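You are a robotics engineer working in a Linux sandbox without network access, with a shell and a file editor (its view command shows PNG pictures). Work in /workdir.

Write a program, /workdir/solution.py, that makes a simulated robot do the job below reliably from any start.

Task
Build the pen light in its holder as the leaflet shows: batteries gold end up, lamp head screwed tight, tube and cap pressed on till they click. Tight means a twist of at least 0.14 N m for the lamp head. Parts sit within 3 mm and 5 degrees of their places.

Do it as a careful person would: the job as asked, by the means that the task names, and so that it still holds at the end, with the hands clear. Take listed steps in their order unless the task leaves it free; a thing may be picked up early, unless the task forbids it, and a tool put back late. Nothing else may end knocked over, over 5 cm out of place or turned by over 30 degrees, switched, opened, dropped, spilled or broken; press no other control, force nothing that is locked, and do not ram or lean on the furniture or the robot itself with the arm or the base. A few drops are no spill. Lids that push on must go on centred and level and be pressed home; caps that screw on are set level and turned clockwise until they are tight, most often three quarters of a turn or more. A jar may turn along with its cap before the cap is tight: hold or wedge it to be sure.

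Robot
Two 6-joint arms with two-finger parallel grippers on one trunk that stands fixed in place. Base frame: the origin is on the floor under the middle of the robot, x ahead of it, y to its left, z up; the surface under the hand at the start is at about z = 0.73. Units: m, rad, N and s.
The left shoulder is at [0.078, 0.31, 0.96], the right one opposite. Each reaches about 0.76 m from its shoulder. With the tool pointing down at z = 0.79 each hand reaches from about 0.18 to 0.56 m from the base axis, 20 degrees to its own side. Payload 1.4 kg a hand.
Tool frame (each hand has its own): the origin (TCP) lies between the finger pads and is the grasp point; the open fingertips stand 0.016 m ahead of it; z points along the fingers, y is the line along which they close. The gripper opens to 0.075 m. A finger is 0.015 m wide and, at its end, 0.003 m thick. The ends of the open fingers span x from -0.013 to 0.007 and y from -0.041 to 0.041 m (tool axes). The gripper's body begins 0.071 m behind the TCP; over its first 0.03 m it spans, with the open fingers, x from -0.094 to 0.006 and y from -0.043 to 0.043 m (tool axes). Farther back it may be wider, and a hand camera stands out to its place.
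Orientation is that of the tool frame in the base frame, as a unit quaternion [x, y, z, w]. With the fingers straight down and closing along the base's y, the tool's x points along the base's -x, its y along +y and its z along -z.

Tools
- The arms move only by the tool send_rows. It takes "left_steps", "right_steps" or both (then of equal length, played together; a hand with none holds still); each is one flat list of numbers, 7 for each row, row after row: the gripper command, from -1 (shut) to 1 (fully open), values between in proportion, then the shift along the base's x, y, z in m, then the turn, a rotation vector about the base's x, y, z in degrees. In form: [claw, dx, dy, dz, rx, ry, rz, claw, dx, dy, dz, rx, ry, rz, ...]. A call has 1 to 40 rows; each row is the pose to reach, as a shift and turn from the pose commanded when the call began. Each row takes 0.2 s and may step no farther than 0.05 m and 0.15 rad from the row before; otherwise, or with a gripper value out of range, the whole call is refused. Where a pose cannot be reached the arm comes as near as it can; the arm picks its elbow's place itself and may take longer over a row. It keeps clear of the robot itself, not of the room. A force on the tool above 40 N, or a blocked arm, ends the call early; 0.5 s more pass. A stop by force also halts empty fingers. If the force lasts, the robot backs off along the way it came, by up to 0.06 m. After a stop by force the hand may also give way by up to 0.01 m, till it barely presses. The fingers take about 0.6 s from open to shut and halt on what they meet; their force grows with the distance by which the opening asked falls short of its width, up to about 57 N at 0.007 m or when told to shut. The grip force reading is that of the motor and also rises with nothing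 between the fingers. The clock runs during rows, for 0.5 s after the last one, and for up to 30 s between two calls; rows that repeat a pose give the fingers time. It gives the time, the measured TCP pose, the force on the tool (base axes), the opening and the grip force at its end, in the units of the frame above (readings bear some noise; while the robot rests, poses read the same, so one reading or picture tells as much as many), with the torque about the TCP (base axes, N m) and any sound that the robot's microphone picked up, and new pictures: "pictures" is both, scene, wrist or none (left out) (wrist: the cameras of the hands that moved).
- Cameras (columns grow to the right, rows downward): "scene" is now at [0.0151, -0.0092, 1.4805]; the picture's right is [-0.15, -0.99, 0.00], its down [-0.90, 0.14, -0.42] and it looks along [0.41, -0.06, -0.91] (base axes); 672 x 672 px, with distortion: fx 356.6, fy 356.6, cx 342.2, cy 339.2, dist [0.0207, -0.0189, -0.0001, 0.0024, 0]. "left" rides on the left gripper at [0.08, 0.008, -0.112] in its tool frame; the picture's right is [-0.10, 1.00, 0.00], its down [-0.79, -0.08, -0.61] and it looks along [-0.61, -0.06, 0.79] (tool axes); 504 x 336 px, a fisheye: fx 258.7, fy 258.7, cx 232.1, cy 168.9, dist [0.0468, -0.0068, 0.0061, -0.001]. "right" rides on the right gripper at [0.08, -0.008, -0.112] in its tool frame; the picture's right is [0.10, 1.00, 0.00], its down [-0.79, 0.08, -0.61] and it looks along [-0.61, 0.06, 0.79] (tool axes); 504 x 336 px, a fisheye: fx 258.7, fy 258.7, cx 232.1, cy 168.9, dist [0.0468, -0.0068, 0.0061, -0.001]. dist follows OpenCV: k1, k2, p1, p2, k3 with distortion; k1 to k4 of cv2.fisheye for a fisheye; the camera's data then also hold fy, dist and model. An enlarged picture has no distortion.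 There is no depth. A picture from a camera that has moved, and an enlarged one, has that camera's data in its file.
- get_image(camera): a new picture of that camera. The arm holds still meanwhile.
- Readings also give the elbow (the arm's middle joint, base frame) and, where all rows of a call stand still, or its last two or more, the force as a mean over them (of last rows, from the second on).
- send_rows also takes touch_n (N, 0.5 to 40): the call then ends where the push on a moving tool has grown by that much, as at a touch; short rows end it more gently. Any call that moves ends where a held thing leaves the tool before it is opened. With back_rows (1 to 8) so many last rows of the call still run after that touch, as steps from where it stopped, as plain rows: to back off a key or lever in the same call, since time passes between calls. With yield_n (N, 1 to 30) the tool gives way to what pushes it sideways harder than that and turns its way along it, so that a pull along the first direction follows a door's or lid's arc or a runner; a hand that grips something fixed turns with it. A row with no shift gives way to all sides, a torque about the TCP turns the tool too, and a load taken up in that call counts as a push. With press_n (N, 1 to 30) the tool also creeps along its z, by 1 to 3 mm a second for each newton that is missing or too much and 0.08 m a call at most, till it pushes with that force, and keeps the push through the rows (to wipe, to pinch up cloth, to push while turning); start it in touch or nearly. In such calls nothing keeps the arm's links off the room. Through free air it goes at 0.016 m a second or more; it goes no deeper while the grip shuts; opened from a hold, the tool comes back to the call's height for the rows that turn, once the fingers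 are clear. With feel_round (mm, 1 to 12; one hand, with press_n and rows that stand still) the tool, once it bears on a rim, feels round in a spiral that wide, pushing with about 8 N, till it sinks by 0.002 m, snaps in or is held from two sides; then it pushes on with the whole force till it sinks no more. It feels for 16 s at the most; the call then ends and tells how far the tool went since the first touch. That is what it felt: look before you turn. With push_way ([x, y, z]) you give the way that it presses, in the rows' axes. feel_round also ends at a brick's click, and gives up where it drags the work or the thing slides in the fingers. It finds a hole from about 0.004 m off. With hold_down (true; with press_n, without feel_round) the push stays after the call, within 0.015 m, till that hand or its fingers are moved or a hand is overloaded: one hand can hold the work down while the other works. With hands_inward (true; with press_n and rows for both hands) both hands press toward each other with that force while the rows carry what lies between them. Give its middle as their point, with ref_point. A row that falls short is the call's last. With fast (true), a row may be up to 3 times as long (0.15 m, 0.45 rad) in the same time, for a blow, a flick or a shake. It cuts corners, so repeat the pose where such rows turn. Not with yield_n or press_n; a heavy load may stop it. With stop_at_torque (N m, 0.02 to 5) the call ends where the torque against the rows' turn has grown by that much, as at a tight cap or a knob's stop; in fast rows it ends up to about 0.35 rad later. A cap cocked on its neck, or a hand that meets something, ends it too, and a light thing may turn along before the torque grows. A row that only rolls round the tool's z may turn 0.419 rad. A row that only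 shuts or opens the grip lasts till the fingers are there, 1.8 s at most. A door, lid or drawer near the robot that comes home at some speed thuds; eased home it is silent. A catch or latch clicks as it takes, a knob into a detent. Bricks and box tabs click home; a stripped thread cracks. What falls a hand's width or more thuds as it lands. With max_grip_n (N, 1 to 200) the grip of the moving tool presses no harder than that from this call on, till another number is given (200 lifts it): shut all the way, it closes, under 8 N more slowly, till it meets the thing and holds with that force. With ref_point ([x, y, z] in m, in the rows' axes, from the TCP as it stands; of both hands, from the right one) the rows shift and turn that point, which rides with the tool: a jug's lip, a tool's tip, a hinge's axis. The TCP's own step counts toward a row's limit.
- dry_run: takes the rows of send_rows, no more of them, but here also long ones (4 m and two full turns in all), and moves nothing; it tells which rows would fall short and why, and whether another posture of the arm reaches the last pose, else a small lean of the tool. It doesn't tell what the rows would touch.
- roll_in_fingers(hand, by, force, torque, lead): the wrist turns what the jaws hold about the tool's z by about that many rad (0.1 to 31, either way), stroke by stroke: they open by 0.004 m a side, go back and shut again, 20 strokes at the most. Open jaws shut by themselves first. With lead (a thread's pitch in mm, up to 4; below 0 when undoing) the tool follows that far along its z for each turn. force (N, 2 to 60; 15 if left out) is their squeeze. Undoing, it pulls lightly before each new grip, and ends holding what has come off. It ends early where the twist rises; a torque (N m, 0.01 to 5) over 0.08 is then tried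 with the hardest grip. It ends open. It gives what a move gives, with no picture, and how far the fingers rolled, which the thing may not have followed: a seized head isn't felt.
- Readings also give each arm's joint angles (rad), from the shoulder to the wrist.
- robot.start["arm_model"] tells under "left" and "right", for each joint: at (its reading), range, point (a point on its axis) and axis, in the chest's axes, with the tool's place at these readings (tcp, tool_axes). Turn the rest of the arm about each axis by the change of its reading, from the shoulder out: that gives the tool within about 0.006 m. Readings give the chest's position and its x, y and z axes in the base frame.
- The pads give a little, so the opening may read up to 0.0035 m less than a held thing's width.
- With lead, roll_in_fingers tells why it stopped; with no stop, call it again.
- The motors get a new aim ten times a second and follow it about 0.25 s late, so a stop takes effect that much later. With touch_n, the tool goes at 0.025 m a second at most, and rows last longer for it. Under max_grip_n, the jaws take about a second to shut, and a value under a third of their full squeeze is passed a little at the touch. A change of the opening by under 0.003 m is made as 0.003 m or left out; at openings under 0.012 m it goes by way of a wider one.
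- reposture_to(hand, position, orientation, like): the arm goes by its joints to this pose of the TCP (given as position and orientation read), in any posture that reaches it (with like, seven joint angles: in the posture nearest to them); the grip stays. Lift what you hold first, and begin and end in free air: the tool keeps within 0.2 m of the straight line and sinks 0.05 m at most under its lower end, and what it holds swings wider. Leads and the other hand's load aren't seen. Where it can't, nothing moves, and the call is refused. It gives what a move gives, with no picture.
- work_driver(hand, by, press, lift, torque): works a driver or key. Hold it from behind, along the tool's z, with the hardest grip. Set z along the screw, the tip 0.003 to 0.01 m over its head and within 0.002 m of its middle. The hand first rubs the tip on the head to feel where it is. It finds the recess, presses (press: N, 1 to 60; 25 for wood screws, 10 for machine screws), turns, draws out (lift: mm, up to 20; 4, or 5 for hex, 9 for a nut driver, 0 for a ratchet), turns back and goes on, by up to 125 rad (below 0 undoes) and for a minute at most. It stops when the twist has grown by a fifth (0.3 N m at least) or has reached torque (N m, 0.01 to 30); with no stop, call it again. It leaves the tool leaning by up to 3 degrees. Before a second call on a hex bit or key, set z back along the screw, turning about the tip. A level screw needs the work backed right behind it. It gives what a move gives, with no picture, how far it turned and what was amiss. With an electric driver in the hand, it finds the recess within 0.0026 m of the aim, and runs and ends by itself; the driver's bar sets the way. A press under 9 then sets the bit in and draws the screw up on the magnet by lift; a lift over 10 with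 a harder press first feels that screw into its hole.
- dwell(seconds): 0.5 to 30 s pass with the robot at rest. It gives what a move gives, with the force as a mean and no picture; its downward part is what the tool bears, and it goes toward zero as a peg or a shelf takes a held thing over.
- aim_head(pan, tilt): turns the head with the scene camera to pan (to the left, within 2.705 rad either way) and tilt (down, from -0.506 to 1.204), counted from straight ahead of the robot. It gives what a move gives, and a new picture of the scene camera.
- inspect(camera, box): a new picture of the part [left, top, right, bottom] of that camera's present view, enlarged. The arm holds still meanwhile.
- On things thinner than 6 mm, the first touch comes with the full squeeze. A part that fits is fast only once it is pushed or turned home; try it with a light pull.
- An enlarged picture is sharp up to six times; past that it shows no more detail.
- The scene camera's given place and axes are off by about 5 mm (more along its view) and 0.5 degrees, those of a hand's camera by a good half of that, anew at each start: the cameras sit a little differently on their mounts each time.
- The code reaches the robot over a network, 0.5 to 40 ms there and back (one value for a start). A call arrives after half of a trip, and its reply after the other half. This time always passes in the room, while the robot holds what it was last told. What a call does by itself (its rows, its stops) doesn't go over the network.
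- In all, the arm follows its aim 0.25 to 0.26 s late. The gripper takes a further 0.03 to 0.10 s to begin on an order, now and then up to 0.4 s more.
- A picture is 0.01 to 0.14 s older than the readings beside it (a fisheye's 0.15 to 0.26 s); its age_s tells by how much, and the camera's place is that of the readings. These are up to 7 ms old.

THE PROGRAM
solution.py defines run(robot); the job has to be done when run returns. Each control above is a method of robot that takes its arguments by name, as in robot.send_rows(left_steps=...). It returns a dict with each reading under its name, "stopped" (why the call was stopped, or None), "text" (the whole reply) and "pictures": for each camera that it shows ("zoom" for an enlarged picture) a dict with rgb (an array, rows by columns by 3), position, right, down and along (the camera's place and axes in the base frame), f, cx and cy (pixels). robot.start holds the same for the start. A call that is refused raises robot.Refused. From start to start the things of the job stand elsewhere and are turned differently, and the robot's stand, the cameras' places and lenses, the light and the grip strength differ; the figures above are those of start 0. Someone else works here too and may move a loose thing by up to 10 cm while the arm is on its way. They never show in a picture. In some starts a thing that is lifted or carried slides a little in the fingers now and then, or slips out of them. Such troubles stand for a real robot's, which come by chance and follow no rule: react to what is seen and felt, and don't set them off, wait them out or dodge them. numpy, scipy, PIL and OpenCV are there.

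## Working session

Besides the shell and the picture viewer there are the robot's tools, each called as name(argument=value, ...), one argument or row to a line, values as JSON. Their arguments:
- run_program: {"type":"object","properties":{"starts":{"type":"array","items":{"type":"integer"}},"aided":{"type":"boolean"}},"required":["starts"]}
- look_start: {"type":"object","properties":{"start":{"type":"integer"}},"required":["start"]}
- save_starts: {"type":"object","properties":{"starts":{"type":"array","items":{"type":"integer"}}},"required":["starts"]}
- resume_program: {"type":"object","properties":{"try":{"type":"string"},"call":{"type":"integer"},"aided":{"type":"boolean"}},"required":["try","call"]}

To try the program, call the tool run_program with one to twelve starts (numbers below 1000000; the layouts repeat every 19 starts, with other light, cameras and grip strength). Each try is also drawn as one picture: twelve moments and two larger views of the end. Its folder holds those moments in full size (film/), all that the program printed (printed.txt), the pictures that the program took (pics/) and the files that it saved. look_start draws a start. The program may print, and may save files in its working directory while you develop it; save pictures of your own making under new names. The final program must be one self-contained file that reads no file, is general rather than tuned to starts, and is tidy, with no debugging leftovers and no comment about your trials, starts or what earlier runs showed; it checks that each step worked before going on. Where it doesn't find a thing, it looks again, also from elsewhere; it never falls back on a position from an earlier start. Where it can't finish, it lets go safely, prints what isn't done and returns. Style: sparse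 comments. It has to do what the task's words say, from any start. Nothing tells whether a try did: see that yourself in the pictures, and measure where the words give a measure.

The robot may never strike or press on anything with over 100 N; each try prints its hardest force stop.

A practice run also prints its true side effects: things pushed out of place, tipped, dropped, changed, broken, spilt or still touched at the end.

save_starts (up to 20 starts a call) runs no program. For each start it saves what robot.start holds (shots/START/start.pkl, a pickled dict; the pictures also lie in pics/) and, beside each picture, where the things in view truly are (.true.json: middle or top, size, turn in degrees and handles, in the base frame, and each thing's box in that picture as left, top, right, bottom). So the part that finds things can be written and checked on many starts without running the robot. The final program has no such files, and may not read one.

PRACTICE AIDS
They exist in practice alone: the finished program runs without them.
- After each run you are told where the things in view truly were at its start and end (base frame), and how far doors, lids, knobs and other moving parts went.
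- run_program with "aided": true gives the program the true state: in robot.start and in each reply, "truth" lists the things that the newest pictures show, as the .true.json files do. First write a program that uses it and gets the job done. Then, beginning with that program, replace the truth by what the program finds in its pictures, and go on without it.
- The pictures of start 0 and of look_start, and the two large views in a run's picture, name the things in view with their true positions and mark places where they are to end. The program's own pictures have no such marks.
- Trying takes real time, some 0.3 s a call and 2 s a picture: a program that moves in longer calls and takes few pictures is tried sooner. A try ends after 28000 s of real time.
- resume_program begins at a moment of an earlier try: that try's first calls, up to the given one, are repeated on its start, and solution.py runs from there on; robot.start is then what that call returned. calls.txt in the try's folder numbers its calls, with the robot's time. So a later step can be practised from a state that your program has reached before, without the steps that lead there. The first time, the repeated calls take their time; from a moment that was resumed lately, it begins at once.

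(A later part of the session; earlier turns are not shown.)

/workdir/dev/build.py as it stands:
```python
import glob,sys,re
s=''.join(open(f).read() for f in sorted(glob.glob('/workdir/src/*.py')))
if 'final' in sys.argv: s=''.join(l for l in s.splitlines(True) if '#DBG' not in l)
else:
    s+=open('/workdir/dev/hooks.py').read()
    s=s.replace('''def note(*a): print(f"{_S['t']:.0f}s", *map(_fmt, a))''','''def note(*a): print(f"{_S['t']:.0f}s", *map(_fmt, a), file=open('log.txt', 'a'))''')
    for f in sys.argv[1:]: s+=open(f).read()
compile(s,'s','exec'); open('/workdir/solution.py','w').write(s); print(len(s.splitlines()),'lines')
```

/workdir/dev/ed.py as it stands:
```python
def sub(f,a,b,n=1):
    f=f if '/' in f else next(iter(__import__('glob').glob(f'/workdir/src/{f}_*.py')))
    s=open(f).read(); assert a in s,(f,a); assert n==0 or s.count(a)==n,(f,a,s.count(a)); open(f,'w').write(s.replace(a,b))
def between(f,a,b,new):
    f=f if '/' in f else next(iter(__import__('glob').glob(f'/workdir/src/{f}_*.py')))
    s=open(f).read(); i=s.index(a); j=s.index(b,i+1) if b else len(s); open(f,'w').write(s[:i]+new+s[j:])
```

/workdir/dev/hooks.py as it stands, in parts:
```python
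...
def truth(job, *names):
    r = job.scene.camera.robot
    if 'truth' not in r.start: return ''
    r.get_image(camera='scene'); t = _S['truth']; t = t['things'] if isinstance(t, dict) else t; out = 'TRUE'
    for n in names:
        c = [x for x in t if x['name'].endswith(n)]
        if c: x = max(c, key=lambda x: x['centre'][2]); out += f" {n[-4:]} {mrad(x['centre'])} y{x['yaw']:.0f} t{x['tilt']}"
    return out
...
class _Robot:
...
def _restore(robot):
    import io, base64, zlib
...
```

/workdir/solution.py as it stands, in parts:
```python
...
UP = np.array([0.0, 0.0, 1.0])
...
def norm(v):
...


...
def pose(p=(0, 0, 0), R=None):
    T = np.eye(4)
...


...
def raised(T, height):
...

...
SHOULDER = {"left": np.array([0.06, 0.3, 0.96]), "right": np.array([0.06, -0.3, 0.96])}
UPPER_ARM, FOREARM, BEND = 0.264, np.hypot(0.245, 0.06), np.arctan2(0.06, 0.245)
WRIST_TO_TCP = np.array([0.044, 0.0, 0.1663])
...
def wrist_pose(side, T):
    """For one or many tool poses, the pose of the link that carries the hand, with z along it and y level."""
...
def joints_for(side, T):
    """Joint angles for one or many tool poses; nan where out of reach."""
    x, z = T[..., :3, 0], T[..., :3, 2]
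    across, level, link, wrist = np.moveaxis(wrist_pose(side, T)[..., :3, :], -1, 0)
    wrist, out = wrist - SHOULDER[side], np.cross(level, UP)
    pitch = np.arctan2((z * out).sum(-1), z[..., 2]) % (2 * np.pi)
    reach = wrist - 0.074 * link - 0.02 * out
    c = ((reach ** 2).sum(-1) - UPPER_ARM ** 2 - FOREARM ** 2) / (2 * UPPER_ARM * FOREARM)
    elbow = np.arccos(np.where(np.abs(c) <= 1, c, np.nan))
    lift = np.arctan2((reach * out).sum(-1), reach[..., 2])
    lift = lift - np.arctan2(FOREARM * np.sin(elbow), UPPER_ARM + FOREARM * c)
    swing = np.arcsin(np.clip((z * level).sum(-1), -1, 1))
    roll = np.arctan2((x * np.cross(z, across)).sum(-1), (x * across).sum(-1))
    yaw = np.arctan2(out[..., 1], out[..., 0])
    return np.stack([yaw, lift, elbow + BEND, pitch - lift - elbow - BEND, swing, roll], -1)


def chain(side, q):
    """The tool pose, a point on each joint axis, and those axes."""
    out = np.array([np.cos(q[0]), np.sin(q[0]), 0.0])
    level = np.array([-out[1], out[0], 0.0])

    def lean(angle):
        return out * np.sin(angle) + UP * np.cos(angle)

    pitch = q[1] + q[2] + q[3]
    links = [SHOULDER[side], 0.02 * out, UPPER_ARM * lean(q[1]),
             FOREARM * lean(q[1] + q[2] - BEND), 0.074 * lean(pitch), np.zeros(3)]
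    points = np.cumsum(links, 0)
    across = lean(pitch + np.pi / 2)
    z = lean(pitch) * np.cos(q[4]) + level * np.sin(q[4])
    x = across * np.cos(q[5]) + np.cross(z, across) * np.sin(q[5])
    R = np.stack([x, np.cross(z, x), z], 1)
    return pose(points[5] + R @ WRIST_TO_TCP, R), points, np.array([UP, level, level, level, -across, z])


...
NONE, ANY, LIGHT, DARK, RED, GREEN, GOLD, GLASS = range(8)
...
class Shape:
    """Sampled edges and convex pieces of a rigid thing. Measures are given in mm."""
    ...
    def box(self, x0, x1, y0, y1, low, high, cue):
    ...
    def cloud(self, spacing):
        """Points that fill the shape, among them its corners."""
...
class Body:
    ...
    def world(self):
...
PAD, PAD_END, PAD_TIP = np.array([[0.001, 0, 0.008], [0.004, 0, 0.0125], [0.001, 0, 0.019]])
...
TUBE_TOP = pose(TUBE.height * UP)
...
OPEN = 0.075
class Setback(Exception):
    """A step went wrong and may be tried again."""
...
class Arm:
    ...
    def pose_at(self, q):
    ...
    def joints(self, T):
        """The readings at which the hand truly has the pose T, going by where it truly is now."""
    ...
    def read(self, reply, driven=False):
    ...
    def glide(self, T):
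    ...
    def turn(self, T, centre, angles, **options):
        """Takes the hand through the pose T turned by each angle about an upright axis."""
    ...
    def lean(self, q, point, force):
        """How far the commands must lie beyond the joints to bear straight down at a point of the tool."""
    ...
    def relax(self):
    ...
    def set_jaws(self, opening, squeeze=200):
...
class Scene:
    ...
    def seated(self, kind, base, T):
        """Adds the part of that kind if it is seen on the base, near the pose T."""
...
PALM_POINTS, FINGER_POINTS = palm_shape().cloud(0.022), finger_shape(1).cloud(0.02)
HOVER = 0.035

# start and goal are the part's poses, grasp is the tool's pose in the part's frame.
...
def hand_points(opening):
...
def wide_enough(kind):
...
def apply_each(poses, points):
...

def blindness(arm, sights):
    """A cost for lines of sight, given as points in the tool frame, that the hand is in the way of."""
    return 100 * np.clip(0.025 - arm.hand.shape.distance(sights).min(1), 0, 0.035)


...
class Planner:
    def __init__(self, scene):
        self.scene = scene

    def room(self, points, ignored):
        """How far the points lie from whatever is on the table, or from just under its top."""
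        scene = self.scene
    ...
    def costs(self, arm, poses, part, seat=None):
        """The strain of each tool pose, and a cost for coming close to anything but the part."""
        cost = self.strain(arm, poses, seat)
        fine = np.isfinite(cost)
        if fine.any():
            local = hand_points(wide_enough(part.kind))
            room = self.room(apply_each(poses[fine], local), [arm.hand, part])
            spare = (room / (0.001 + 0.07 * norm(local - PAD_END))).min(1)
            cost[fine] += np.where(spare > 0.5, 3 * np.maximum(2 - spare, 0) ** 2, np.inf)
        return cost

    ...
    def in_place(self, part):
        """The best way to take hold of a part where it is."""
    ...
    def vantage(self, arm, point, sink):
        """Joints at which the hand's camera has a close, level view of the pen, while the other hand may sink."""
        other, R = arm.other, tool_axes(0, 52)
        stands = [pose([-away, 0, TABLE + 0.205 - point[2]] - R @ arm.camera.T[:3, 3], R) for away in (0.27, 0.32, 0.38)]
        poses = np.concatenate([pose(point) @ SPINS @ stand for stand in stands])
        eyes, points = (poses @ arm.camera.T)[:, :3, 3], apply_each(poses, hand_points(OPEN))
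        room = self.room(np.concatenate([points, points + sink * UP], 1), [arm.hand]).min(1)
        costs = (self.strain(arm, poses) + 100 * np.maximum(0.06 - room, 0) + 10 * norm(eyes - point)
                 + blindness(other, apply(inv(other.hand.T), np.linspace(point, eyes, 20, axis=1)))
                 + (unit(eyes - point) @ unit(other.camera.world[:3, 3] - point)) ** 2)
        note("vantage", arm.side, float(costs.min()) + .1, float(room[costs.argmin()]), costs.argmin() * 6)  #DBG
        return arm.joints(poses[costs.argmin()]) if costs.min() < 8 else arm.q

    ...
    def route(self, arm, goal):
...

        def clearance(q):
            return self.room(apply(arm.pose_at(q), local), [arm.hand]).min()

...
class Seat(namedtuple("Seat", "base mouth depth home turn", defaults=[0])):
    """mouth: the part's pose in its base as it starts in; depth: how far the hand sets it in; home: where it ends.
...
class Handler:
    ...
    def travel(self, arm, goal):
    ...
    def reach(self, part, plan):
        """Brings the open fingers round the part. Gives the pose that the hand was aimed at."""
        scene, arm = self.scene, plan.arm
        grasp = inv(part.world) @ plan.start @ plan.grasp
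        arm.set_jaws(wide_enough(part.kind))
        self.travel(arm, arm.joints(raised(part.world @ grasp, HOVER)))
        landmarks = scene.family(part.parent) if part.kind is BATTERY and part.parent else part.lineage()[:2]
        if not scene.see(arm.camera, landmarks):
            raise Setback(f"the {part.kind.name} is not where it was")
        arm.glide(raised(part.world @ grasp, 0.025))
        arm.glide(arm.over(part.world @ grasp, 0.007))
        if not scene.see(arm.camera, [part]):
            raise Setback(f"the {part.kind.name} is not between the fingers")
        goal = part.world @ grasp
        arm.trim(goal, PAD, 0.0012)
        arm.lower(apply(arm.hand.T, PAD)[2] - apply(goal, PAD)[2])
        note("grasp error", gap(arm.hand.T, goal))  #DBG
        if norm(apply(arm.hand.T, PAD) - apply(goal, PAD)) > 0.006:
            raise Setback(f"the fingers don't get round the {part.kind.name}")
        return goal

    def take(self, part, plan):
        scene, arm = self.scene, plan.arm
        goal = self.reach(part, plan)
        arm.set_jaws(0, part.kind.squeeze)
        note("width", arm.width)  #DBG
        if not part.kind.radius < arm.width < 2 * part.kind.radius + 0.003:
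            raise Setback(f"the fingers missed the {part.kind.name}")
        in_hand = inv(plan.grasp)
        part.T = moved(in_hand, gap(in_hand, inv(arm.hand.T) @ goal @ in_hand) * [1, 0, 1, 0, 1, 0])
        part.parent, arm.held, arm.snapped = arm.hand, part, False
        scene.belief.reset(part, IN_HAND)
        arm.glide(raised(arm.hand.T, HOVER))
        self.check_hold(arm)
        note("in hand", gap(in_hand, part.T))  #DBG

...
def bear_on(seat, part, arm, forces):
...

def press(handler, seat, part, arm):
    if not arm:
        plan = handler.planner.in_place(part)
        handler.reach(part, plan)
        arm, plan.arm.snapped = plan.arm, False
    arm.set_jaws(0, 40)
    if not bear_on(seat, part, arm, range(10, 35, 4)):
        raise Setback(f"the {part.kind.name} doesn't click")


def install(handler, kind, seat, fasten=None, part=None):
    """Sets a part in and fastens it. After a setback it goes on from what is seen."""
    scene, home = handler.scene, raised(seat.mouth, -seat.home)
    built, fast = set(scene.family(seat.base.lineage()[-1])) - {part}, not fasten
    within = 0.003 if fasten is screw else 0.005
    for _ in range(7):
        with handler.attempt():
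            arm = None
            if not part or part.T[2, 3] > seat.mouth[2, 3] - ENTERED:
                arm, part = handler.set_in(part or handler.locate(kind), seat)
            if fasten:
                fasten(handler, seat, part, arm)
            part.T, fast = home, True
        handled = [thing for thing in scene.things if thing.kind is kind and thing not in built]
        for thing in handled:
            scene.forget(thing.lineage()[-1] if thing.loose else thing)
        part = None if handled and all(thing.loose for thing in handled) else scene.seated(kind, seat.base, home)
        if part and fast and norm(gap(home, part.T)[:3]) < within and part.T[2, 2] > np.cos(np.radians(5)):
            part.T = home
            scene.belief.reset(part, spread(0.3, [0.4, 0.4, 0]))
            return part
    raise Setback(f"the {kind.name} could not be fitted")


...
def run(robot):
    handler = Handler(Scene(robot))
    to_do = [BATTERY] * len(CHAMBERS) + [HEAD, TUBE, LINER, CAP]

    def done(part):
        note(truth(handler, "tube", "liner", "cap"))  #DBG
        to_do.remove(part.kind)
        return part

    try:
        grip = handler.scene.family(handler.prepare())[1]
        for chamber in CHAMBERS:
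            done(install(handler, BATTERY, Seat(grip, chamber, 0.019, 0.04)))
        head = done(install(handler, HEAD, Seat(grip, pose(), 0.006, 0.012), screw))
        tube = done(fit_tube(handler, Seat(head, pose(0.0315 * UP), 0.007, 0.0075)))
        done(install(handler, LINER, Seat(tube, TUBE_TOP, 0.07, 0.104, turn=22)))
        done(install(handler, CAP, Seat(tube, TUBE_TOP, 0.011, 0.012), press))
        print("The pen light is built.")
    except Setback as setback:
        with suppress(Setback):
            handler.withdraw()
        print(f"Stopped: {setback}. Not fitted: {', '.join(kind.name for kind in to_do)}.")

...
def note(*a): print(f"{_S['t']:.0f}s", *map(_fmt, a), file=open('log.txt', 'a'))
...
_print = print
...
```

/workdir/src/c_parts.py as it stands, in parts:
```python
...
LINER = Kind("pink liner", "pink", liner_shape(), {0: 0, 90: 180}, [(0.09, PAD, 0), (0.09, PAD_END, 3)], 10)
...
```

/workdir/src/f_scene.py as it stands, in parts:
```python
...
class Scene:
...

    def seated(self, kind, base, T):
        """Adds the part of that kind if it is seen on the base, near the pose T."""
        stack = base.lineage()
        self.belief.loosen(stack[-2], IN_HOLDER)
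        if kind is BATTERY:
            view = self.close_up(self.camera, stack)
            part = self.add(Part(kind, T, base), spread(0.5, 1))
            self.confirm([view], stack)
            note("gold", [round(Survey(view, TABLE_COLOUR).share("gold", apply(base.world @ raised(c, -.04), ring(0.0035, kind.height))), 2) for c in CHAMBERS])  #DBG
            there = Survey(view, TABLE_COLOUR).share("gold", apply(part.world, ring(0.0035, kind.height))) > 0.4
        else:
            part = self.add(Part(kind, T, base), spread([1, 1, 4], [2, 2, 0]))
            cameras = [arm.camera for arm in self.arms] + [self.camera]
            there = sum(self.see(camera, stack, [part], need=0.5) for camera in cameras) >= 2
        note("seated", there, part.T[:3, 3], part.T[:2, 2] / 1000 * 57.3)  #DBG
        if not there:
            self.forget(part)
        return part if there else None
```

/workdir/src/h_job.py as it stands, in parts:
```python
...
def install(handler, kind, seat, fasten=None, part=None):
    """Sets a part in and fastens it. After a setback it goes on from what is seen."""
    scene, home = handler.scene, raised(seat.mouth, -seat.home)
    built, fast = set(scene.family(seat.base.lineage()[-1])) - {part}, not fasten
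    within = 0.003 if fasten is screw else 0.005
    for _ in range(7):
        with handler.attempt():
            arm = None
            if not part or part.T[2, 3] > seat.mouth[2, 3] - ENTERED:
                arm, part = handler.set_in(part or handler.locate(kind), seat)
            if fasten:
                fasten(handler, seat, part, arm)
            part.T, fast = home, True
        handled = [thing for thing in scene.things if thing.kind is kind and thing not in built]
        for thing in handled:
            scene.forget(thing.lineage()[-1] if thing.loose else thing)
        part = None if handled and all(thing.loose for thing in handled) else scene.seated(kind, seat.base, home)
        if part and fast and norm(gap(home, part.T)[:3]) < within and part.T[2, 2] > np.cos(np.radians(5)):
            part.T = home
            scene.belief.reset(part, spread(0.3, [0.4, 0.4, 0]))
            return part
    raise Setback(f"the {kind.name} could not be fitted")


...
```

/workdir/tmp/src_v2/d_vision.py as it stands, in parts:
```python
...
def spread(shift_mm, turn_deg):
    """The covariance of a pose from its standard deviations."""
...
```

View /workdir/tmp/a.png

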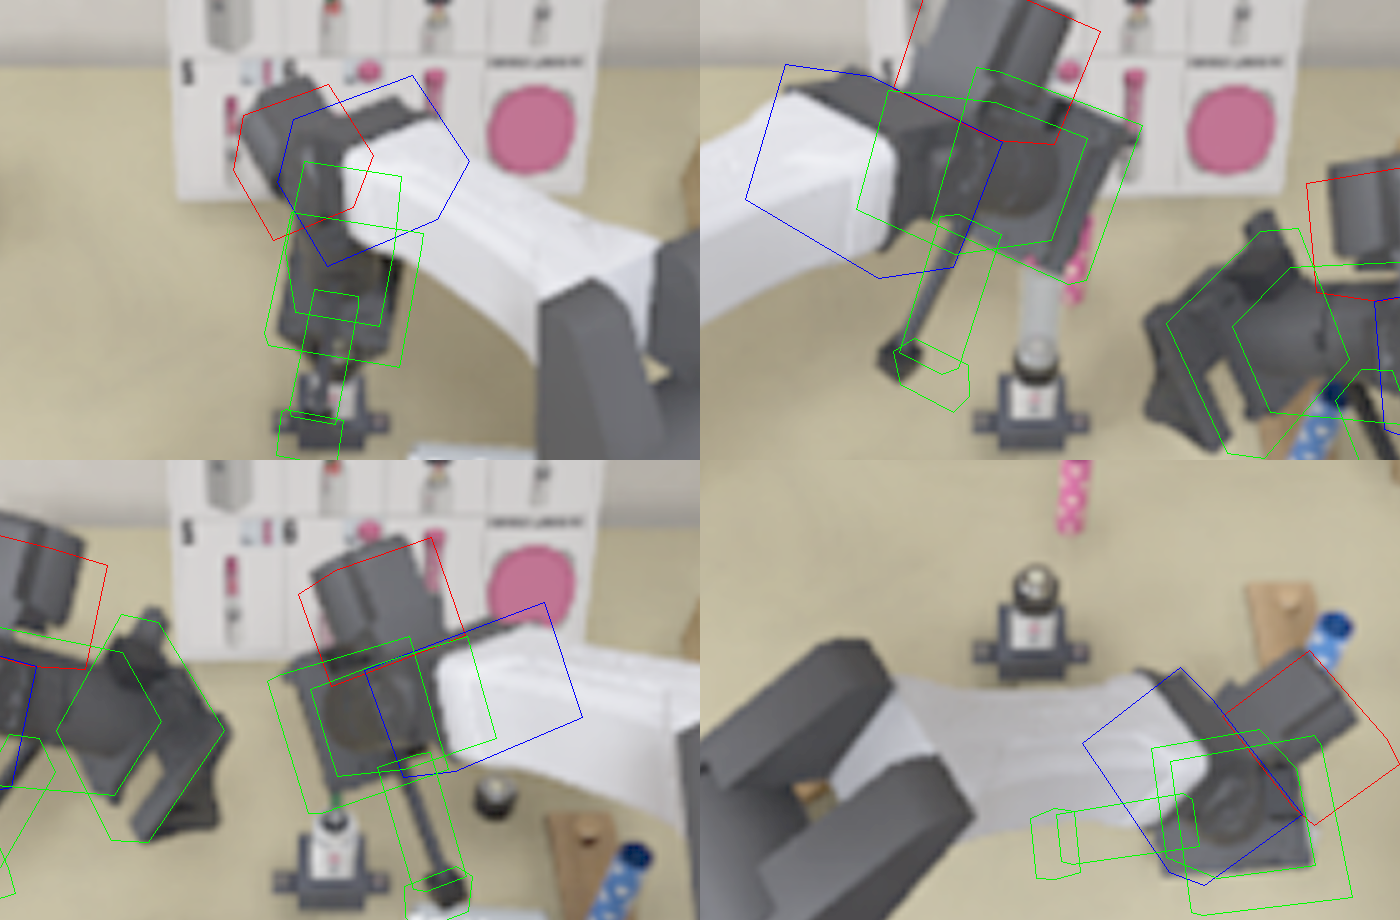

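```bash
cd /workdir && cat > tmp/e.py <<'EOF'
exec(open('dev/ed.py').read())
sub('a','UPPER_ARM, FOREARM, BEND = 0.264, np.hypot(0.245, 0.06), np.arctan2(0.06, 0.245)','UPPER_ARM, FOREARM, BEND, WRIST = 0.264, np.hypot(0.245, 0.06), np.arctan2(0.06, 0.245), 0.074')
sub('a','wrist - 0.074 * link','wrist - WRIST * link')
sub('a','0.074 * lean(pitch)','WRIST * lean(pitch)')
sub('g','''HOVER = 0.035
''','''WRIST_POINTS = Shape().box(-92, -30, -29, 29, -29, 29, ANY).cloud(0.04)
FOREARM_POINTS = Shape().box(-28, 28, -32, 32, -150, 25, ANY).cloud(0.04)
HOVER = 0.035
''')
sub('g','''def blindness(''','''def arm_points(arm, poses, local):
    """For each tool pose, where these points of the tool lie, and points of the wrist and forearm."""
    wrists, bends = wrist_pose(arm.side, poses), np.nan_to_num(joints_for(arm.side, poses)[:, 3:4]) + BEND
    forearms = wrists @ pose(-WRIST * UP)
    forearms[:, :3, :3] = wrists[:, :3, :3] @ Rotation.from_euler("y", -bends).as_matrix()
    return np.hstack([apply_each(poses, local), apply_each(wrists, WRIST_POINTS), apply_each(forearms, FOREARM_POINTS)])


def blindness(''')
sub('g','''        self.scene = scene

    def room''','''        self.scene = scene
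        self.failures = []  # arms and tool poses that didn't get round a part

    def room''')
sub('g','''            local = hand_points(wide_enough(part.kind))
            room = self.room(apply_each(poses[fine], local), [arm.hand, part])
            spare = (room / (0.001 + 0.07 * norm(local - PAD_END))).min(1)
            cost[fine] += np.where(spare > 0.5, 3 * np.maximum(2 - spare, 0) ** 2, np.inf)
''','''            points = arm_points(arm, poses[fine], hand_points(wide_enough(part.kind)))
            doubt = np.minimum(0.001 + 0.07 * norm(points - apply_each(poses[fine], PAD_END[None])), 0.016)
            spare = (self.room(points, [arm.hand, part]) / doubt).min(1)
            cost[fine] += np.where(spare > 0.5, 3 * np.maximum(2 - spare, 0) ** 2, np.inf)
        for failed, T in self.failures:
            cost += 4 * (failed is arm) * (np.abs((poses - T) * [1, 1, 1, 6]).max((1, 2)) < 0.35)
''')
sub('g','''apply_each(poses, hand_points(OPEN))''','''arm_points(arm, poses, hand_points(OPEN))''')
between('g','        def clearance(q):','        lifts = ','''        def clearance(path):
            poses = np.array([arm.pose_at(q) for q in path])
            return poses[:, :3, 3], self.room(arm_points(arm, poses, local), [arm.hand]).min(1)

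        ends = list(zip(*clearance([arm.q, goal])))

        def shortfall(a, b, count):
            places, room = clearance(np.linspace(a, b, count))
            wanted = np.min([clear - 0.004 + 0.15 * norm(places - end) for end, clear in ends], 0)
            return max((np.minimum(wanted, 0.035) - room).max(), 0)

''')
sub('h','''        arm.glide(raised(part.world @ grasp, 0.025))
''','''        self.planner.failures.append((arm, part.world @ grasp))
        arm.glide(raised(part.world @ grasp, 0.025))
''')
sub('h','''            raise Setback(f"the fingers don't get round the {part.kind.name}")
''','''            raise Setback(f"the fingers don't get round the {part.kind.name}")
        self.planner.failures.pop()
''')
between('h','def press(','def install(','''def press(handler, seat, part, arm):
    arm = arm or handler.return_to(part)
    arm.set_jaws(0, 40)
    if not bear_on(seat, part, arm, range(10, 35, 4)):
        raise Setback(f"the {part.kind.name} doesn't click")


def let_sink(handler, seat, part, arm):
    """Lets go, and feels whether the part has slid down. Where it binds, turns it a little either way."""
    arm = arm or handler.return_to(part)
    for share in (0.5, -1, 1.2, -1.4):
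        arm.relax()
        arm.set_jaws(wide_enough(part.kind))
        arm.set_jaws(0, part.kind.squeeze)
        note("sink", arm.width)  #DBG
        if arm.width < part.kind.radius:
            return
        arm.turn(arm.hand.T, seat.base.world[:3, 3], np.linspace(0, share * seat.turn, 8)[1:])
    raise Setback(f"the {part.kind.name} doesn't slide down")


''')
sub('h','''    def take(self, part, plan):''','''    def return_to(self, part):
        """Brings open fingers round a part that is set in. Gives their arm."""
        plan = self.planner.in_place(part)
        self.reach(part, plan)
        return plan.arm

    def take(self, part, plan):''')
sub('h','''        arm.set_jaws(wide_enough(part.kind))
        self.travel(arm, arm.joints(raised(part.world @ grasp, HOVER)))''','''        arm.snapped = False
        arm.set_jaws(wide_enough(part.kind))
        self.travel(arm, arm.joints(raised(part.world @ grasp, HOVER)))''')
sub('h','part.parent, arm.held, arm.snapped = arm.hand, part, False','part.parent, arm.held = arm.hand, part')
sub('h','''        part = None if handled and all(thing.loose for thing in handled) else scene.seated(kind, seat.base, home)
''','''        part = None
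        if not (handled and all(thing.loose for thing in handled)):
            for depth in np.arange(seat.home, seat.depth - 0.001, -0.015) if fasten else [seat.home]:
                part = part or scene.seated(kind, seat.base, raised(seat.mouth, -depth))
''')
sub('h','Seat(tube, TUBE_TOP, 0.07, 0.104, turn=22)))','Seat(tube, TUBE_TOP, 0.07, 0.104, turn=22), let_sink))')
EOF
python3 tmp/e.py && python3 dev/build.py && cat dev/state.py dev/exp17.py; python3 -c "
exec(open('solution.py').read()); _print(len(PALM_POINTS),len(FINGER_POINTS),len(WRIST_POINTS),len(FOREARM_POINTS))"; time python3 dev/state.py 056_start11 LINER 2>&1 | tail -2
```

```text
1891 lines
# state.py RUN KIND : replays a run up to the install of KIND and writes tmp/state_RUN_KIND.py
exec(open('/workdir/dev/replay.py').read())
import io,base64,zlib
G,R=load(sys.argv[1]); inst=G['install']; kinds=sys.argv[2:]
def hook(handler,kind,seat,*a,**kw):
    if kind is G[kinds[0]]:
        names={id(v):k for k,v in G.items() if isinstance(v,(type,G['Kind'])) and k[0].isupper() and k not in('Rotation','ConvexHull')}
        class P(pickle.Pickler):
            def persistent_id(s,o):
                if isinstance(o,G['_Robot']): return 'robot'
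                if isinstance(o,np.ndarray) and o.dtype==np.uint8: return 'None'
                return names.get(id(o))
        i=max(j for j in range(R.i) if R.L[j][0] not in ("inspect","get_image"))+1
        b=io.BytesIO(); d=handler.scene.distances; handler.scene.distances=None; P(b).dump((handler.scene,seat.base)); handler.scene.distances=d
        open(f'/workdir/tmp/state_{sys.argv[1]}_{kinds[0]}.py','w').write(f'\n_STATES[{R.L[i-1][2]["time"]:.0f}]={base64.b64encode(zlib.compress(b.getvalue()))!r}\n')
        print(sys.argv[1],kinds.pop(0),'call',i,'time',R.L[i-1][2]['time'])
        if not kinds: raise Done()
    return inst(handler,kind,seat,*a,**kw)
G['install']=hook; G['Scene'].confirm=G['_confirm']; go(G,R)

def run(robot):
    robot=_Robot(robot); H,tube=_restore(robot); S=H.scene
    def tr():
        robot.get_image(camera='scene'); t=_S['truth']; t=t['things'] if isinstance(t,dict) else t; x={y['name']:y for y in t}
        return (round(x['end cap']['yaw']-x['clear tube']['yaw'])%90, x['clear tube']['yaw'],x['clear tube']['centre'][2]) if 'end cap' in x else (0,0,0)
    try:
        seat=cap_seat(tube)
        plan=H.fetch(H.locate(CAP),seat); arm=plan.arm; base=tube; part=arm.held
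        centred = pose(seat.mouth[:3, 3], seat.base.world[:3, :3].T @ plan.goal[:3, :3])
        for sp in range(6,-33,-3):
            mouth=centred@spin(sp)
            H.line_up(arm,base,mouth); T=H.watch(arm,base,mouth); T0=inv(base.world@seat.mouth)@part.world
            arm.lower(T[2,3]+0.006,force=1.5)
            d=H.depth_in(arm,base,mouth); T=inv(base.world@seat.mouth)@part.world
            _print(sp,tr(),_fmt(T0[:3,3]),_fmt(T[:3,3]),_fmt(T[:2,2]*.0573))
            if d>.003: H.lift(arm)
            else: H.peel_off(arm,base,mouth,d)
            if tr()[2]>.891: break
    except Exception: _print(_tb.format_exc()[-200:])
129 36 18 54
Looking again: the clear tube slipped out of the fingers.
056_start11 LINER call 772 time 1629.6
real	1m38.758s
user	2m21.201s
sys	0m0.463s
```

```bash
cd /workdir && cat > tmp/e.py <<'EOF'
exec(open('dev/ed.py').read())
sub('h','''    within = 0.003 if fasten is screw else 0.005
''','''    within = 0.003 if kind.shape.opaque else 0.005  # a clear part's depth is told by its click
''')
EOF
python3 tmp/e.py; cat > dev/exp18.py <<'EOF'

def run(robot):
    robot=_Robot(robot); H,tube=_restore(robot); S=H.scene
    try:
        install(H, LINER, Seat(tube, TUBE_TOP, 0.07, 0.104, turn=22), let_sink)
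        _print(truth(H,'pink liner','tube'))
    except Exception: _print(_tb.format_exc()[-400:])
EOF
sed -n '/^def note/p' dev/hooks.py; python3 dev/build.py tmp/state_056_start11_LINER.py dev/exp18.py
```

```text
def note(*a): print(f"{_S['t']:.0f}s", *map(_fmt, a))
1900 lines
```

resume_program(
  try="056_start11",
  call=772,
  aided=true,
)

```text
start 11: the program ran to its end; ended at 1801 s after 88 calls; force stops 0; side effects: none; picture: runs/057_start11/film.png
truly, at the start (base frame, m): slim battery middle [0.467, 0.094, 0.757], turned -84.0 degrees; slim battery middle [0.471, 0.054, 0.757], turned -84.0 degrees; slim battery middle [0.475, 0.014, 0.757], turned -84.0 degrees; pink liner middle [0.331, -0.199, 0.78], turned -33.0 degrees; lamp head middle [0.642, -0.092, 0.748], turned -157.0 degrees; clear tube middle [0.501, -0.072, 0.747], turned -72.0 degrees; end cap middle [0.432, -0.221, 0.739], turned 120.0 degrees; pen light grip middle [0.535, -0.15, 0.777], turned -90.0 degrees; small parcel middle [0.555, 0.32, 0.76], turned -6.0 degrees; blue liner middle [0.49, -0.38, 0.79], turned -90.0 degrees; battery block middle [0.471, 0.054, 0.739], turned -84.0 degrees; peg block middle [0.535, -0.38, 0.744], turned -90.0 degrees
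truly, at the end (base frame, m): slim battery middle [0.543, -0.149, 0.803], turned -92.0 degrees; slim battery middle [0.532, -0.144, 0.803], turned -101.0 degrees; slim battery middle [0.53, -0.156, 0.803], turned -101.0 degrees; pink liner middle [0.535, -0.149, 0.89], turned 6.0 degrees; lamp head middle [0.535, -0.15, 0.827], turned -160.0 degrees; clear tube middle [0.535, -0.15, 0.889], turned 154.0 degrees; end cap middle [0.349, 0.184, 0.749], turned -120.0 degrees; blue liner middle [0.49, -0.38, 0.79], turned -90.0 degrees; peg block middle [0.535, -0.38, 0.744], turned -90.0 degrees; small parcel middle [0.555, 0.32, 0.76], turned -6.0 degrees; pen light grip middle [0.535, -0.15, 0.777], turned -90.0 degrees; small parcel middle [0.575, -0.63, 0.76], turned 7.0 degrees; battery block middle [0.471, 0.055, 0.739], turned -85.0 degrees
TRUE iner [535, -149, 890] y6 t0 tube [535, -150, 889] y154 t0
```

```bash
cd /workdir && dev/g 11 'PLAN|depth|sink|seated|PRINT'
```

```text
0s PLAN pink liner right 0.2 36 [552, -144, 875] -
1704s depth -0.3 4.0 [-0.1 -0.4] [0.0 0.4]
1710s depth -2.0 -4.7 [-0.7 -0.1] [-7.5 2.7]
1769s depth 5.9 5.3 [-0.2 0.5] [0.5 -0.3]
1773s depth 71.8 71.4 [0.3 0.3] [0.1 -0.3]
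1780s sink 0.00
1799s seated True [0.2 0.6 7.7] [0.0]
```

```bash
cd /workdir && cat > dev/exp18.py <<'EOF'

def run(robot):
    robot=_Robot(robot); H,tube=_restore(robot); S=H.scene
    def f(handler,seat,part,arm):
        if arm:
            _print(truth(H,'pink liner','tube'))
            arm.turn(arm.hand.T, seat.base.world[:3, 3], np.linspace(0, 10, 8)[1:])
            _print(truth(H,'pink liner','tube')); raise Setback('test')
        _print(truth(H,'pink liner','tube'))
        let_sink(handler,seat,part,arm)
    try:
        install(H, LINER, Seat(tube, TUBE_TOP, 0.07, 0.104, turn=22), f)
        _print(truth(H,'pink liner','tube'))
    except Exception: _print(_tb.format_exc()[-400:])
EOF
python3 dev/build.py tmp/state_056_start11_LINER.py dev/exp18.py
```

```text
1907 lines
```

resume_program(
  try="056_start11",
  call=772,
  aided=true,
)

```text
start 11: the program ran to its end; ended at 2143 s after 291 calls; force stops 0; side effects: none; picture: runs/058_start11/film.png
truly, at the start (base frame, m): slim battery middle [0.467, 0.094, 0.757], turned -84.0 degrees; slim battery middle [0.471, 0.054, 0.757], turned -84.0 degrees; slim battery middle [0.475, 0.014, 0.757], turned -84.0 degrees; pink liner middle [0.331, -0.199, 0.78], turned -33.0 degrees; lamp head middle [0.642, -0.092, 0.748], turned -157.0 degrees; clear tube middle [0.501, -0.072, 0.747], turned -72.0 degrees; end cap middle [0.432, -0.221, 0.739], turned 120.0 degrees; pen light grip middle [0.535, -0.15, 0.777], turned -90.0 degrees; small parcel middle [0.555, 0.32, 0.76], turned -6.0 degrees; blue liner middle [0.49, -0.38, 0.79], turned -90.0 degrees; battery block middle [0.471, 0.054, 0.739], turned -84.0 degrees; peg block middle [0.535, -0.38, 0.744], turned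 -90.0 degrees
truly, at the end (base frame, m): pink liner middle [0.535, -0.151, 0.89], turned -2.0 degrees; lamp head middle [0.535, -0.15, 0.827], turned -157.0 degrees; clear tube middle [0.535, -0.15, 0.889], turned 138.0 degrees; end cap middle [0.349, 0.184, 0.749], turned -120.0 degrees; blue liner middle [0.49, -0.38, 0.79], turned -90.0 degrees; peg block middle [0.535, -0.38, 0.744], turned -90.0 degrees; small parcel middle [0.555, 0.32, 0.76], turned -6.0 degrees; pen light grip middle [0.535, -0.15, 0.777], turned -92.0 degrees; small parcel middle [0.575, -0.63, 0.76], turned 7.0 degrees; battery block middle [0.471, 0.055, 0.739], turned -85.0 degrees
TRUE iner [536, -150, 921] y3 t0 tube [535, -150, 889] y154 t0
TRUE iner [536, -150, 923] y13 t0 tube [535, -150, 889] y156 t0
Looking again: test.
TRUE iner [536, -151, 890] y11 t0 tube [535, -150, 889] y156 t0
Looking again: the pink liner doesn't slide down.
TRUE iner [535, -151, 890] y5 t0 tube [535, -150, 889] y144 t0
Looking again: the pink liner doesn't slide down.
TRUE iner [535, -151, 890] y0 t0 tube [535, -150, 889] y139 t0
Looking again: the pink liner doesn't slide down.
TRUE iner [535, -151, 890] y-1 t0 tube [535, -150, 889] y138 t0
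Looking again: the pink liner doesn't slide down.
TRUE iner [535, -151, 890] y0 t0 tube [535, -150, 889] y139 t0
Looking again: the pink liner doesn't slide down.
TRUE iner [535, -151, 890] y1 t0 tube [535, -150, 889] y140 t0
Looking again: the pink liner doesn't slide down.
Traceback (most recent call last):
  File "solution.py", line 1905, in run
    install(H, LINER, Seat(tube, TUBE_TOP, 0.07, 0.104, turn=22), f)
    ~~~~~~~^^^^^^^^^^^^^^^^^^^^^^^^^^^^^^^^^^^^^^^^^^^^^^^^^^^^^^^^^
  File "solution.py", line 1748, in install
    raise Setback(f"the {kind.name} could not be fitted")
<run_path>.Setback: the pink liner could not be fitted
```

```bash
cd /workdir && dev/g 11 'PLAN|depth|sink|seated|REJ'
```

```text
0s PLAN pink liner right 0.2 36 [552, -144, 875] -
1700s depth -0.3 3.3 [-0.3 -0.5] [0.0 0.3]
1705s depth -2.1 -3.5 [-0.9 -0.2] [-7.6 2.8]
1750s depth 11.3 11.2 [-0.2 -0.4] [0.9 0.1]
1755s depth 73.8 72.6 [1.0 -0.3] [0.5 0.0]
1778s seated True [0.5 -0.7 7.7] [0.2 -0.1]
1800s sink 32.6
1807s sink 32.6
1814s sink 32.8
1822s sink 32.6
1837s seated True [0.4 -0.9 7.7] [0.2 -0.1]
1859s sink 33.3
1867s sink 33.2
1874s sink 32.8
1882s sink 32.6
1896s seated True [0.4 -0.9 7.7] [0.1 -0.1]
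1919s sink 33.5
1927s sink 33.5
1934s sink 32.8
1941s sink 32.9
1957s seated True [0.5 -0.9 7.7] [0.1 -0.1]
1980s sink 33.5
1987s sink 33.6
1995s sink 32.6
2002s sink 32.6
2017s seated True [0.5 -0.9 7.6] [0.1 -0.1]
2041s sink 33.5
2049s sink 33.5
2056s sink 33.0
2064s sink 33.2
2079s seated True [0.5 -0.9 7.8] [0.1]
2107s sink 33.5
2114s sink 33.5
2121s sink 32.8
2129s sink 32.8
2142s seated True [0.5 -0.9 7.7] [0.1 -0.1]
```

```bash
cd /workdir && cat > tmp/e.py <<'EOF'
exec(open('dev/ed.py').read())
sub('h','''    arm = arm or handler.return_to(part)
    for share''','''    if part.T[2, 3] < seat.mouth[2, 3] - seat.home + 0.003:
        return
    arm = arm or handler.return_to(part)
    for share''')
sub('h','if arm.width < part.kind.radius:\n            return\n        arm.turn','if abs(arm.width - 2 * part.kind.radius) > 0.003:\n            return\n        arm.turn')
EOF
python3 tmp/e.py; sed -i 's/np.linspace(0, 10, 8)/np.linspace(0, 19, 8)/' dev/exp18.py; python3 dev/build.py tmp/state_056_start11_LINER.py dev/exp18.py
```

```text
1909 lines
```

resume_program(
  try="056_start11",
  call=772,
  aided=true,
)

```text
start 11: the program ran to its end; ended at 1784 s after 86 calls; force stops 0; side effects: none; picture: runs/059_start11/film.png
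truly, at the start (base frame, m): slim battery middle [0.467, 0.094, 0.757], turned -84.0 degrees; slim battery middle [0.471, 0.054, 0.757], turned -84.0 degrees; slim battery middle [0.475, 0.014, 0.757], turned -84.0 degrees; pink liner middle [0.331, -0.199, 0.78], turned -33.0 degrees; lamp head middle [0.642, -0.092, 0.748], turned -157.0 degrees; clear tube middle [0.501, -0.072, 0.747], turned -72.0 degrees; end cap middle [0.432, -0.221, 0.739], turned 120.0 degrees; pen light grip middle [0.535, -0.15, 0.777], turned -90.0 degrees; small parcel middle [0.555, 0.32, 0.76], turned -6.0 degrees; blue liner middle [0.49, -0.38, 0.79], turned -90.0 degrees; battery block middle [0.471, 0.054, 0.739], turned -84.0 degrees; peg block middle [0.535, -0.38, 0.744], turned -90.0 degrees
truly, at the end (base frame, m): pink liner middle [0.536, -0.15, 0.924], turned 20.0 degrees; lamp head middle [0.535, -0.15, 0.827], turned -157.0 degrees; clear tube middle [0.535, -0.15, 0.889], turned 159.0 degrees; end cap middle [0.349, 0.184, 0.749], turned -120.0 degrees; blue liner middle [0.49, -0.38, 0.79], turned -90.0 degrees; peg block middle [0.535, -0.38, 0.744], turned -90.0 degrees; small parcel middle [0.555, 0.32, 0.76], turned -6.0 degrees; pen light grip middle [0.535, -0.15, 0.777], turned -88.0 degrees; small parcel middle [0.575, -0.63, 0.76], turned 7.0 degrees; battery block middle [0.471, 0.055, 0.739], turned -85.0 degrees
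TRUE iner [537, -150, 921] y2 t0 tube [535, -150, 889] y154 t0
TRUE iner [536, -149, 924] y20 t0 tube [535, -150, 889] y159 t0
Looking again: test.
TRUE iner [536, -150, 924] y20 t0 tube [535, -150, 889] y159 t0
TRUE iner [536, -150, 924] y20 t0 tube [535, -150, 889] y159 t0
```

```bash
cd /workdir && dev/g 11 'PLAN|depth|sink|seated|REJ'
```

```text
0s PLAN pink liner right 0.2 36 [552, -144, 875] -
1706s depth -0.3 4.7 [-0.1 -0.5] [-0.0 0.2]
1712s depth -2.2 -3.0 [-0.9 -0.2] [-8.5 2.9]
1752s depth 8.7 8.4 [0.2 0.1] [0.9 -0.5]
1756s depth 73.0 71.7 [1.1 -0.6] [-0.1 -0.3]
1780s v17 s tube 0.85/506 0.43/196 [0.0 0.3] REJECTED
1780s seated True [0.4 0.4 7.6] [0.3 -0.2]
1780s v20 s tube 0.85/505 0.43/196 [-0.0 0.3] REJECTED
1780s seated True [0.4 0.4 7.6] [0.4 -0.3]
```

```bash
cd /workdir && cat > tmp/e.py <<'EOF'
exec(open('dev/ed.py').read())
between('h','''        part = None
        if not (handled and all''','        if part and fast','''        laid_down = handled and all(thing.loose for thing in handled)
        part = None if laid_down else scene.seated(kind, seat.base, home, seat.home - seat.depth)
''')
sub('f','''    def seated(self, kind, base, T):
        """Adds the part of that kind if it is seen on the base, near the pose T."""''','''    def seated(self, kind, base, T, way=0.0):
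        """Adds the part of that kind if it is seen on the base, near the pose T or up to that way over it."""''')
sub('f','spread([1, 1, 4], [2, 2, 0])','spread([1, 1, max(600 * way, 4)], [2, 2, 0])')
EOF
python3 tmp/e.py; python3 dev/build.py tmp/state_056_start11_LINER.py dev/exp18.py
```

```text
1907 lines
```

resume_program(
  try="056_start11",
  call=772,
  aided=true,
)

```text
start 11: the program ran to its end; ended at 1861 s after 120 calls; force stops 0; side effects: none; picture: runs/060_start11/film.png
truly, at the start (base frame, m): slim battery middle [0.467, 0.094, 0.757], turned -84.0 degrees; slim battery middle [0.471, 0.054, 0.757], turned -84.0 degrees; slim battery middle [0.475, 0.014, 0.757], turned -84.0 degrees; pink liner middle [0.331, -0.199, 0.78], turned -33.0 degrees; lamp head middle [0.642, -0.092, 0.748], turned -157.0 degrees; clear tube middle [0.501, -0.072, 0.747], turned -72.0 degrees; end cap middle [0.432, -0.221, 0.739], turned 120.0 degrees; pen light grip middle [0.535, -0.15, 0.777], turned -90.0 degrees; small parcel middle [0.555, 0.32, 0.76], turned -6.0 degrees; blue liner middle [0.49, -0.38, 0.79], turned -90.0 degrees; battery block middle [0.471, 0.054, 0.739], turned -84.0 degrees; peg block middle [0.535, -0.38, 0.744], turned -90.0 degrees
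truly, at the end (base frame, m): pink liner middle [0.535, -0.149, 0.89], turned 9.0 degrees; lamp head middle [0.535, -0.15, 0.827], turned -161.0 degrees; clear tube middle [0.535, -0.15, 0.889], turned 162.0 degrees; end cap middle [0.349, 0.184, 0.749], turned -120.0 degrees; blue liner middle [0.49, -0.38, 0.79], turned -90.0 degrees; peg block middle [0.535, -0.38, 0.744], turned -90.0 degrees; small parcel middle [0.555, 0.32, 0.76], turned -6.0 degrees; pen light grip middle [0.535, -0.15, 0.777], turned -92.0 degrees; small parcel middle [0.575, -0.63, 0.76], turned 7.0 degrees; battery block middle [0.471, 0.055, 0.739], turned -85.0 degrees
TRUE iner [537, -151, 921] y1 t0 tube [536, -150, 889] y154 t0
TRUE iner [536, -149, 920] y19 t0 tube [535, -150, 889] y159 t0
Looking again: test.
TRUE iner [536, -150, 920] y19 t0 tube [535, -150, 889] y159 t0
TRUE iner [535, -149, 890] y9 t0 tube [535, -150, 889] y162 t0
```

```bash
cd /workdir && dev/g 11 'PLAN|depth|sink|seated|REJ'
```

```text
0s PLAN pink liner right 0.2 36 [552, -144, 875] -
1698s depth -0.3 2.3 [-0.3 -0.5] [-0.1 0.3]
1704s depth -2.0 -4.1 [-0.6 0.0] [-7.9 2.8]
1775s depth 7.8 7.5 [-0.4 -0.1] [0.3 -0.7]
1780s depth 72.5 73.7 [0.8 -0.7] [0.1 0.2]
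1804s seated True [1.0 0.1 37.8] [-0.1 0.3]
1831s sink 27.4
1839s sink 27.4
1848s sink 0.00
1859s seated True [0.3 0.5 7.4] [0.2]
```

```bash
cd /workdir && python3 dev/build.py && (time timeout 560 python3 dev/plan_test.py 0 2 8 15 17 2>&1 | cut -c1-220 | tail -12)
```

```text
1891 lines
 0 r  0.0 t  44 h 37 | l  0.0 t  48 h 15 | r  4.4 t  72 h 64 => l  0.5 t 124 h 50 up0 | r  0.4 t  36 h 90 | r  0.2 t  48 h 13 24.6
 2 r  0.0 t  44 h 37 | l  0.0 t  36 h 15 | l  2.8 t -68 h 50 | r  1.3 t  48 h 90 | r  0.2 t  48 h 13 0.9
 8 l  0.0 t  40 h 37 | r  0.0 t  32 h 15 | r  0.6 t  84 h 50 | r  1.3 t  48 h 90 | l  0.2 t  48 h 13 0.8
15 r  0.0 t  48 h 37 | l  0.0 t  48 h 15 | r  0.0 t  84 h 50 | r  2.5 t  64 h 90 | r  4.8 t  52 h 13 => r  3.9 t  28 h 13 up1 43.9
17 r  0.0 t  52 h 37 | l  0.0 t  32 h 15 | l  6.7 t  88 h 63 => l  2.8 t -88 h 57 up-0 | r  1.3 t  48 h 90 | r  0.2 t  48 h 13 92.7
real	2m44.282s
user	2m36.594s
sys	0m3.357s
```

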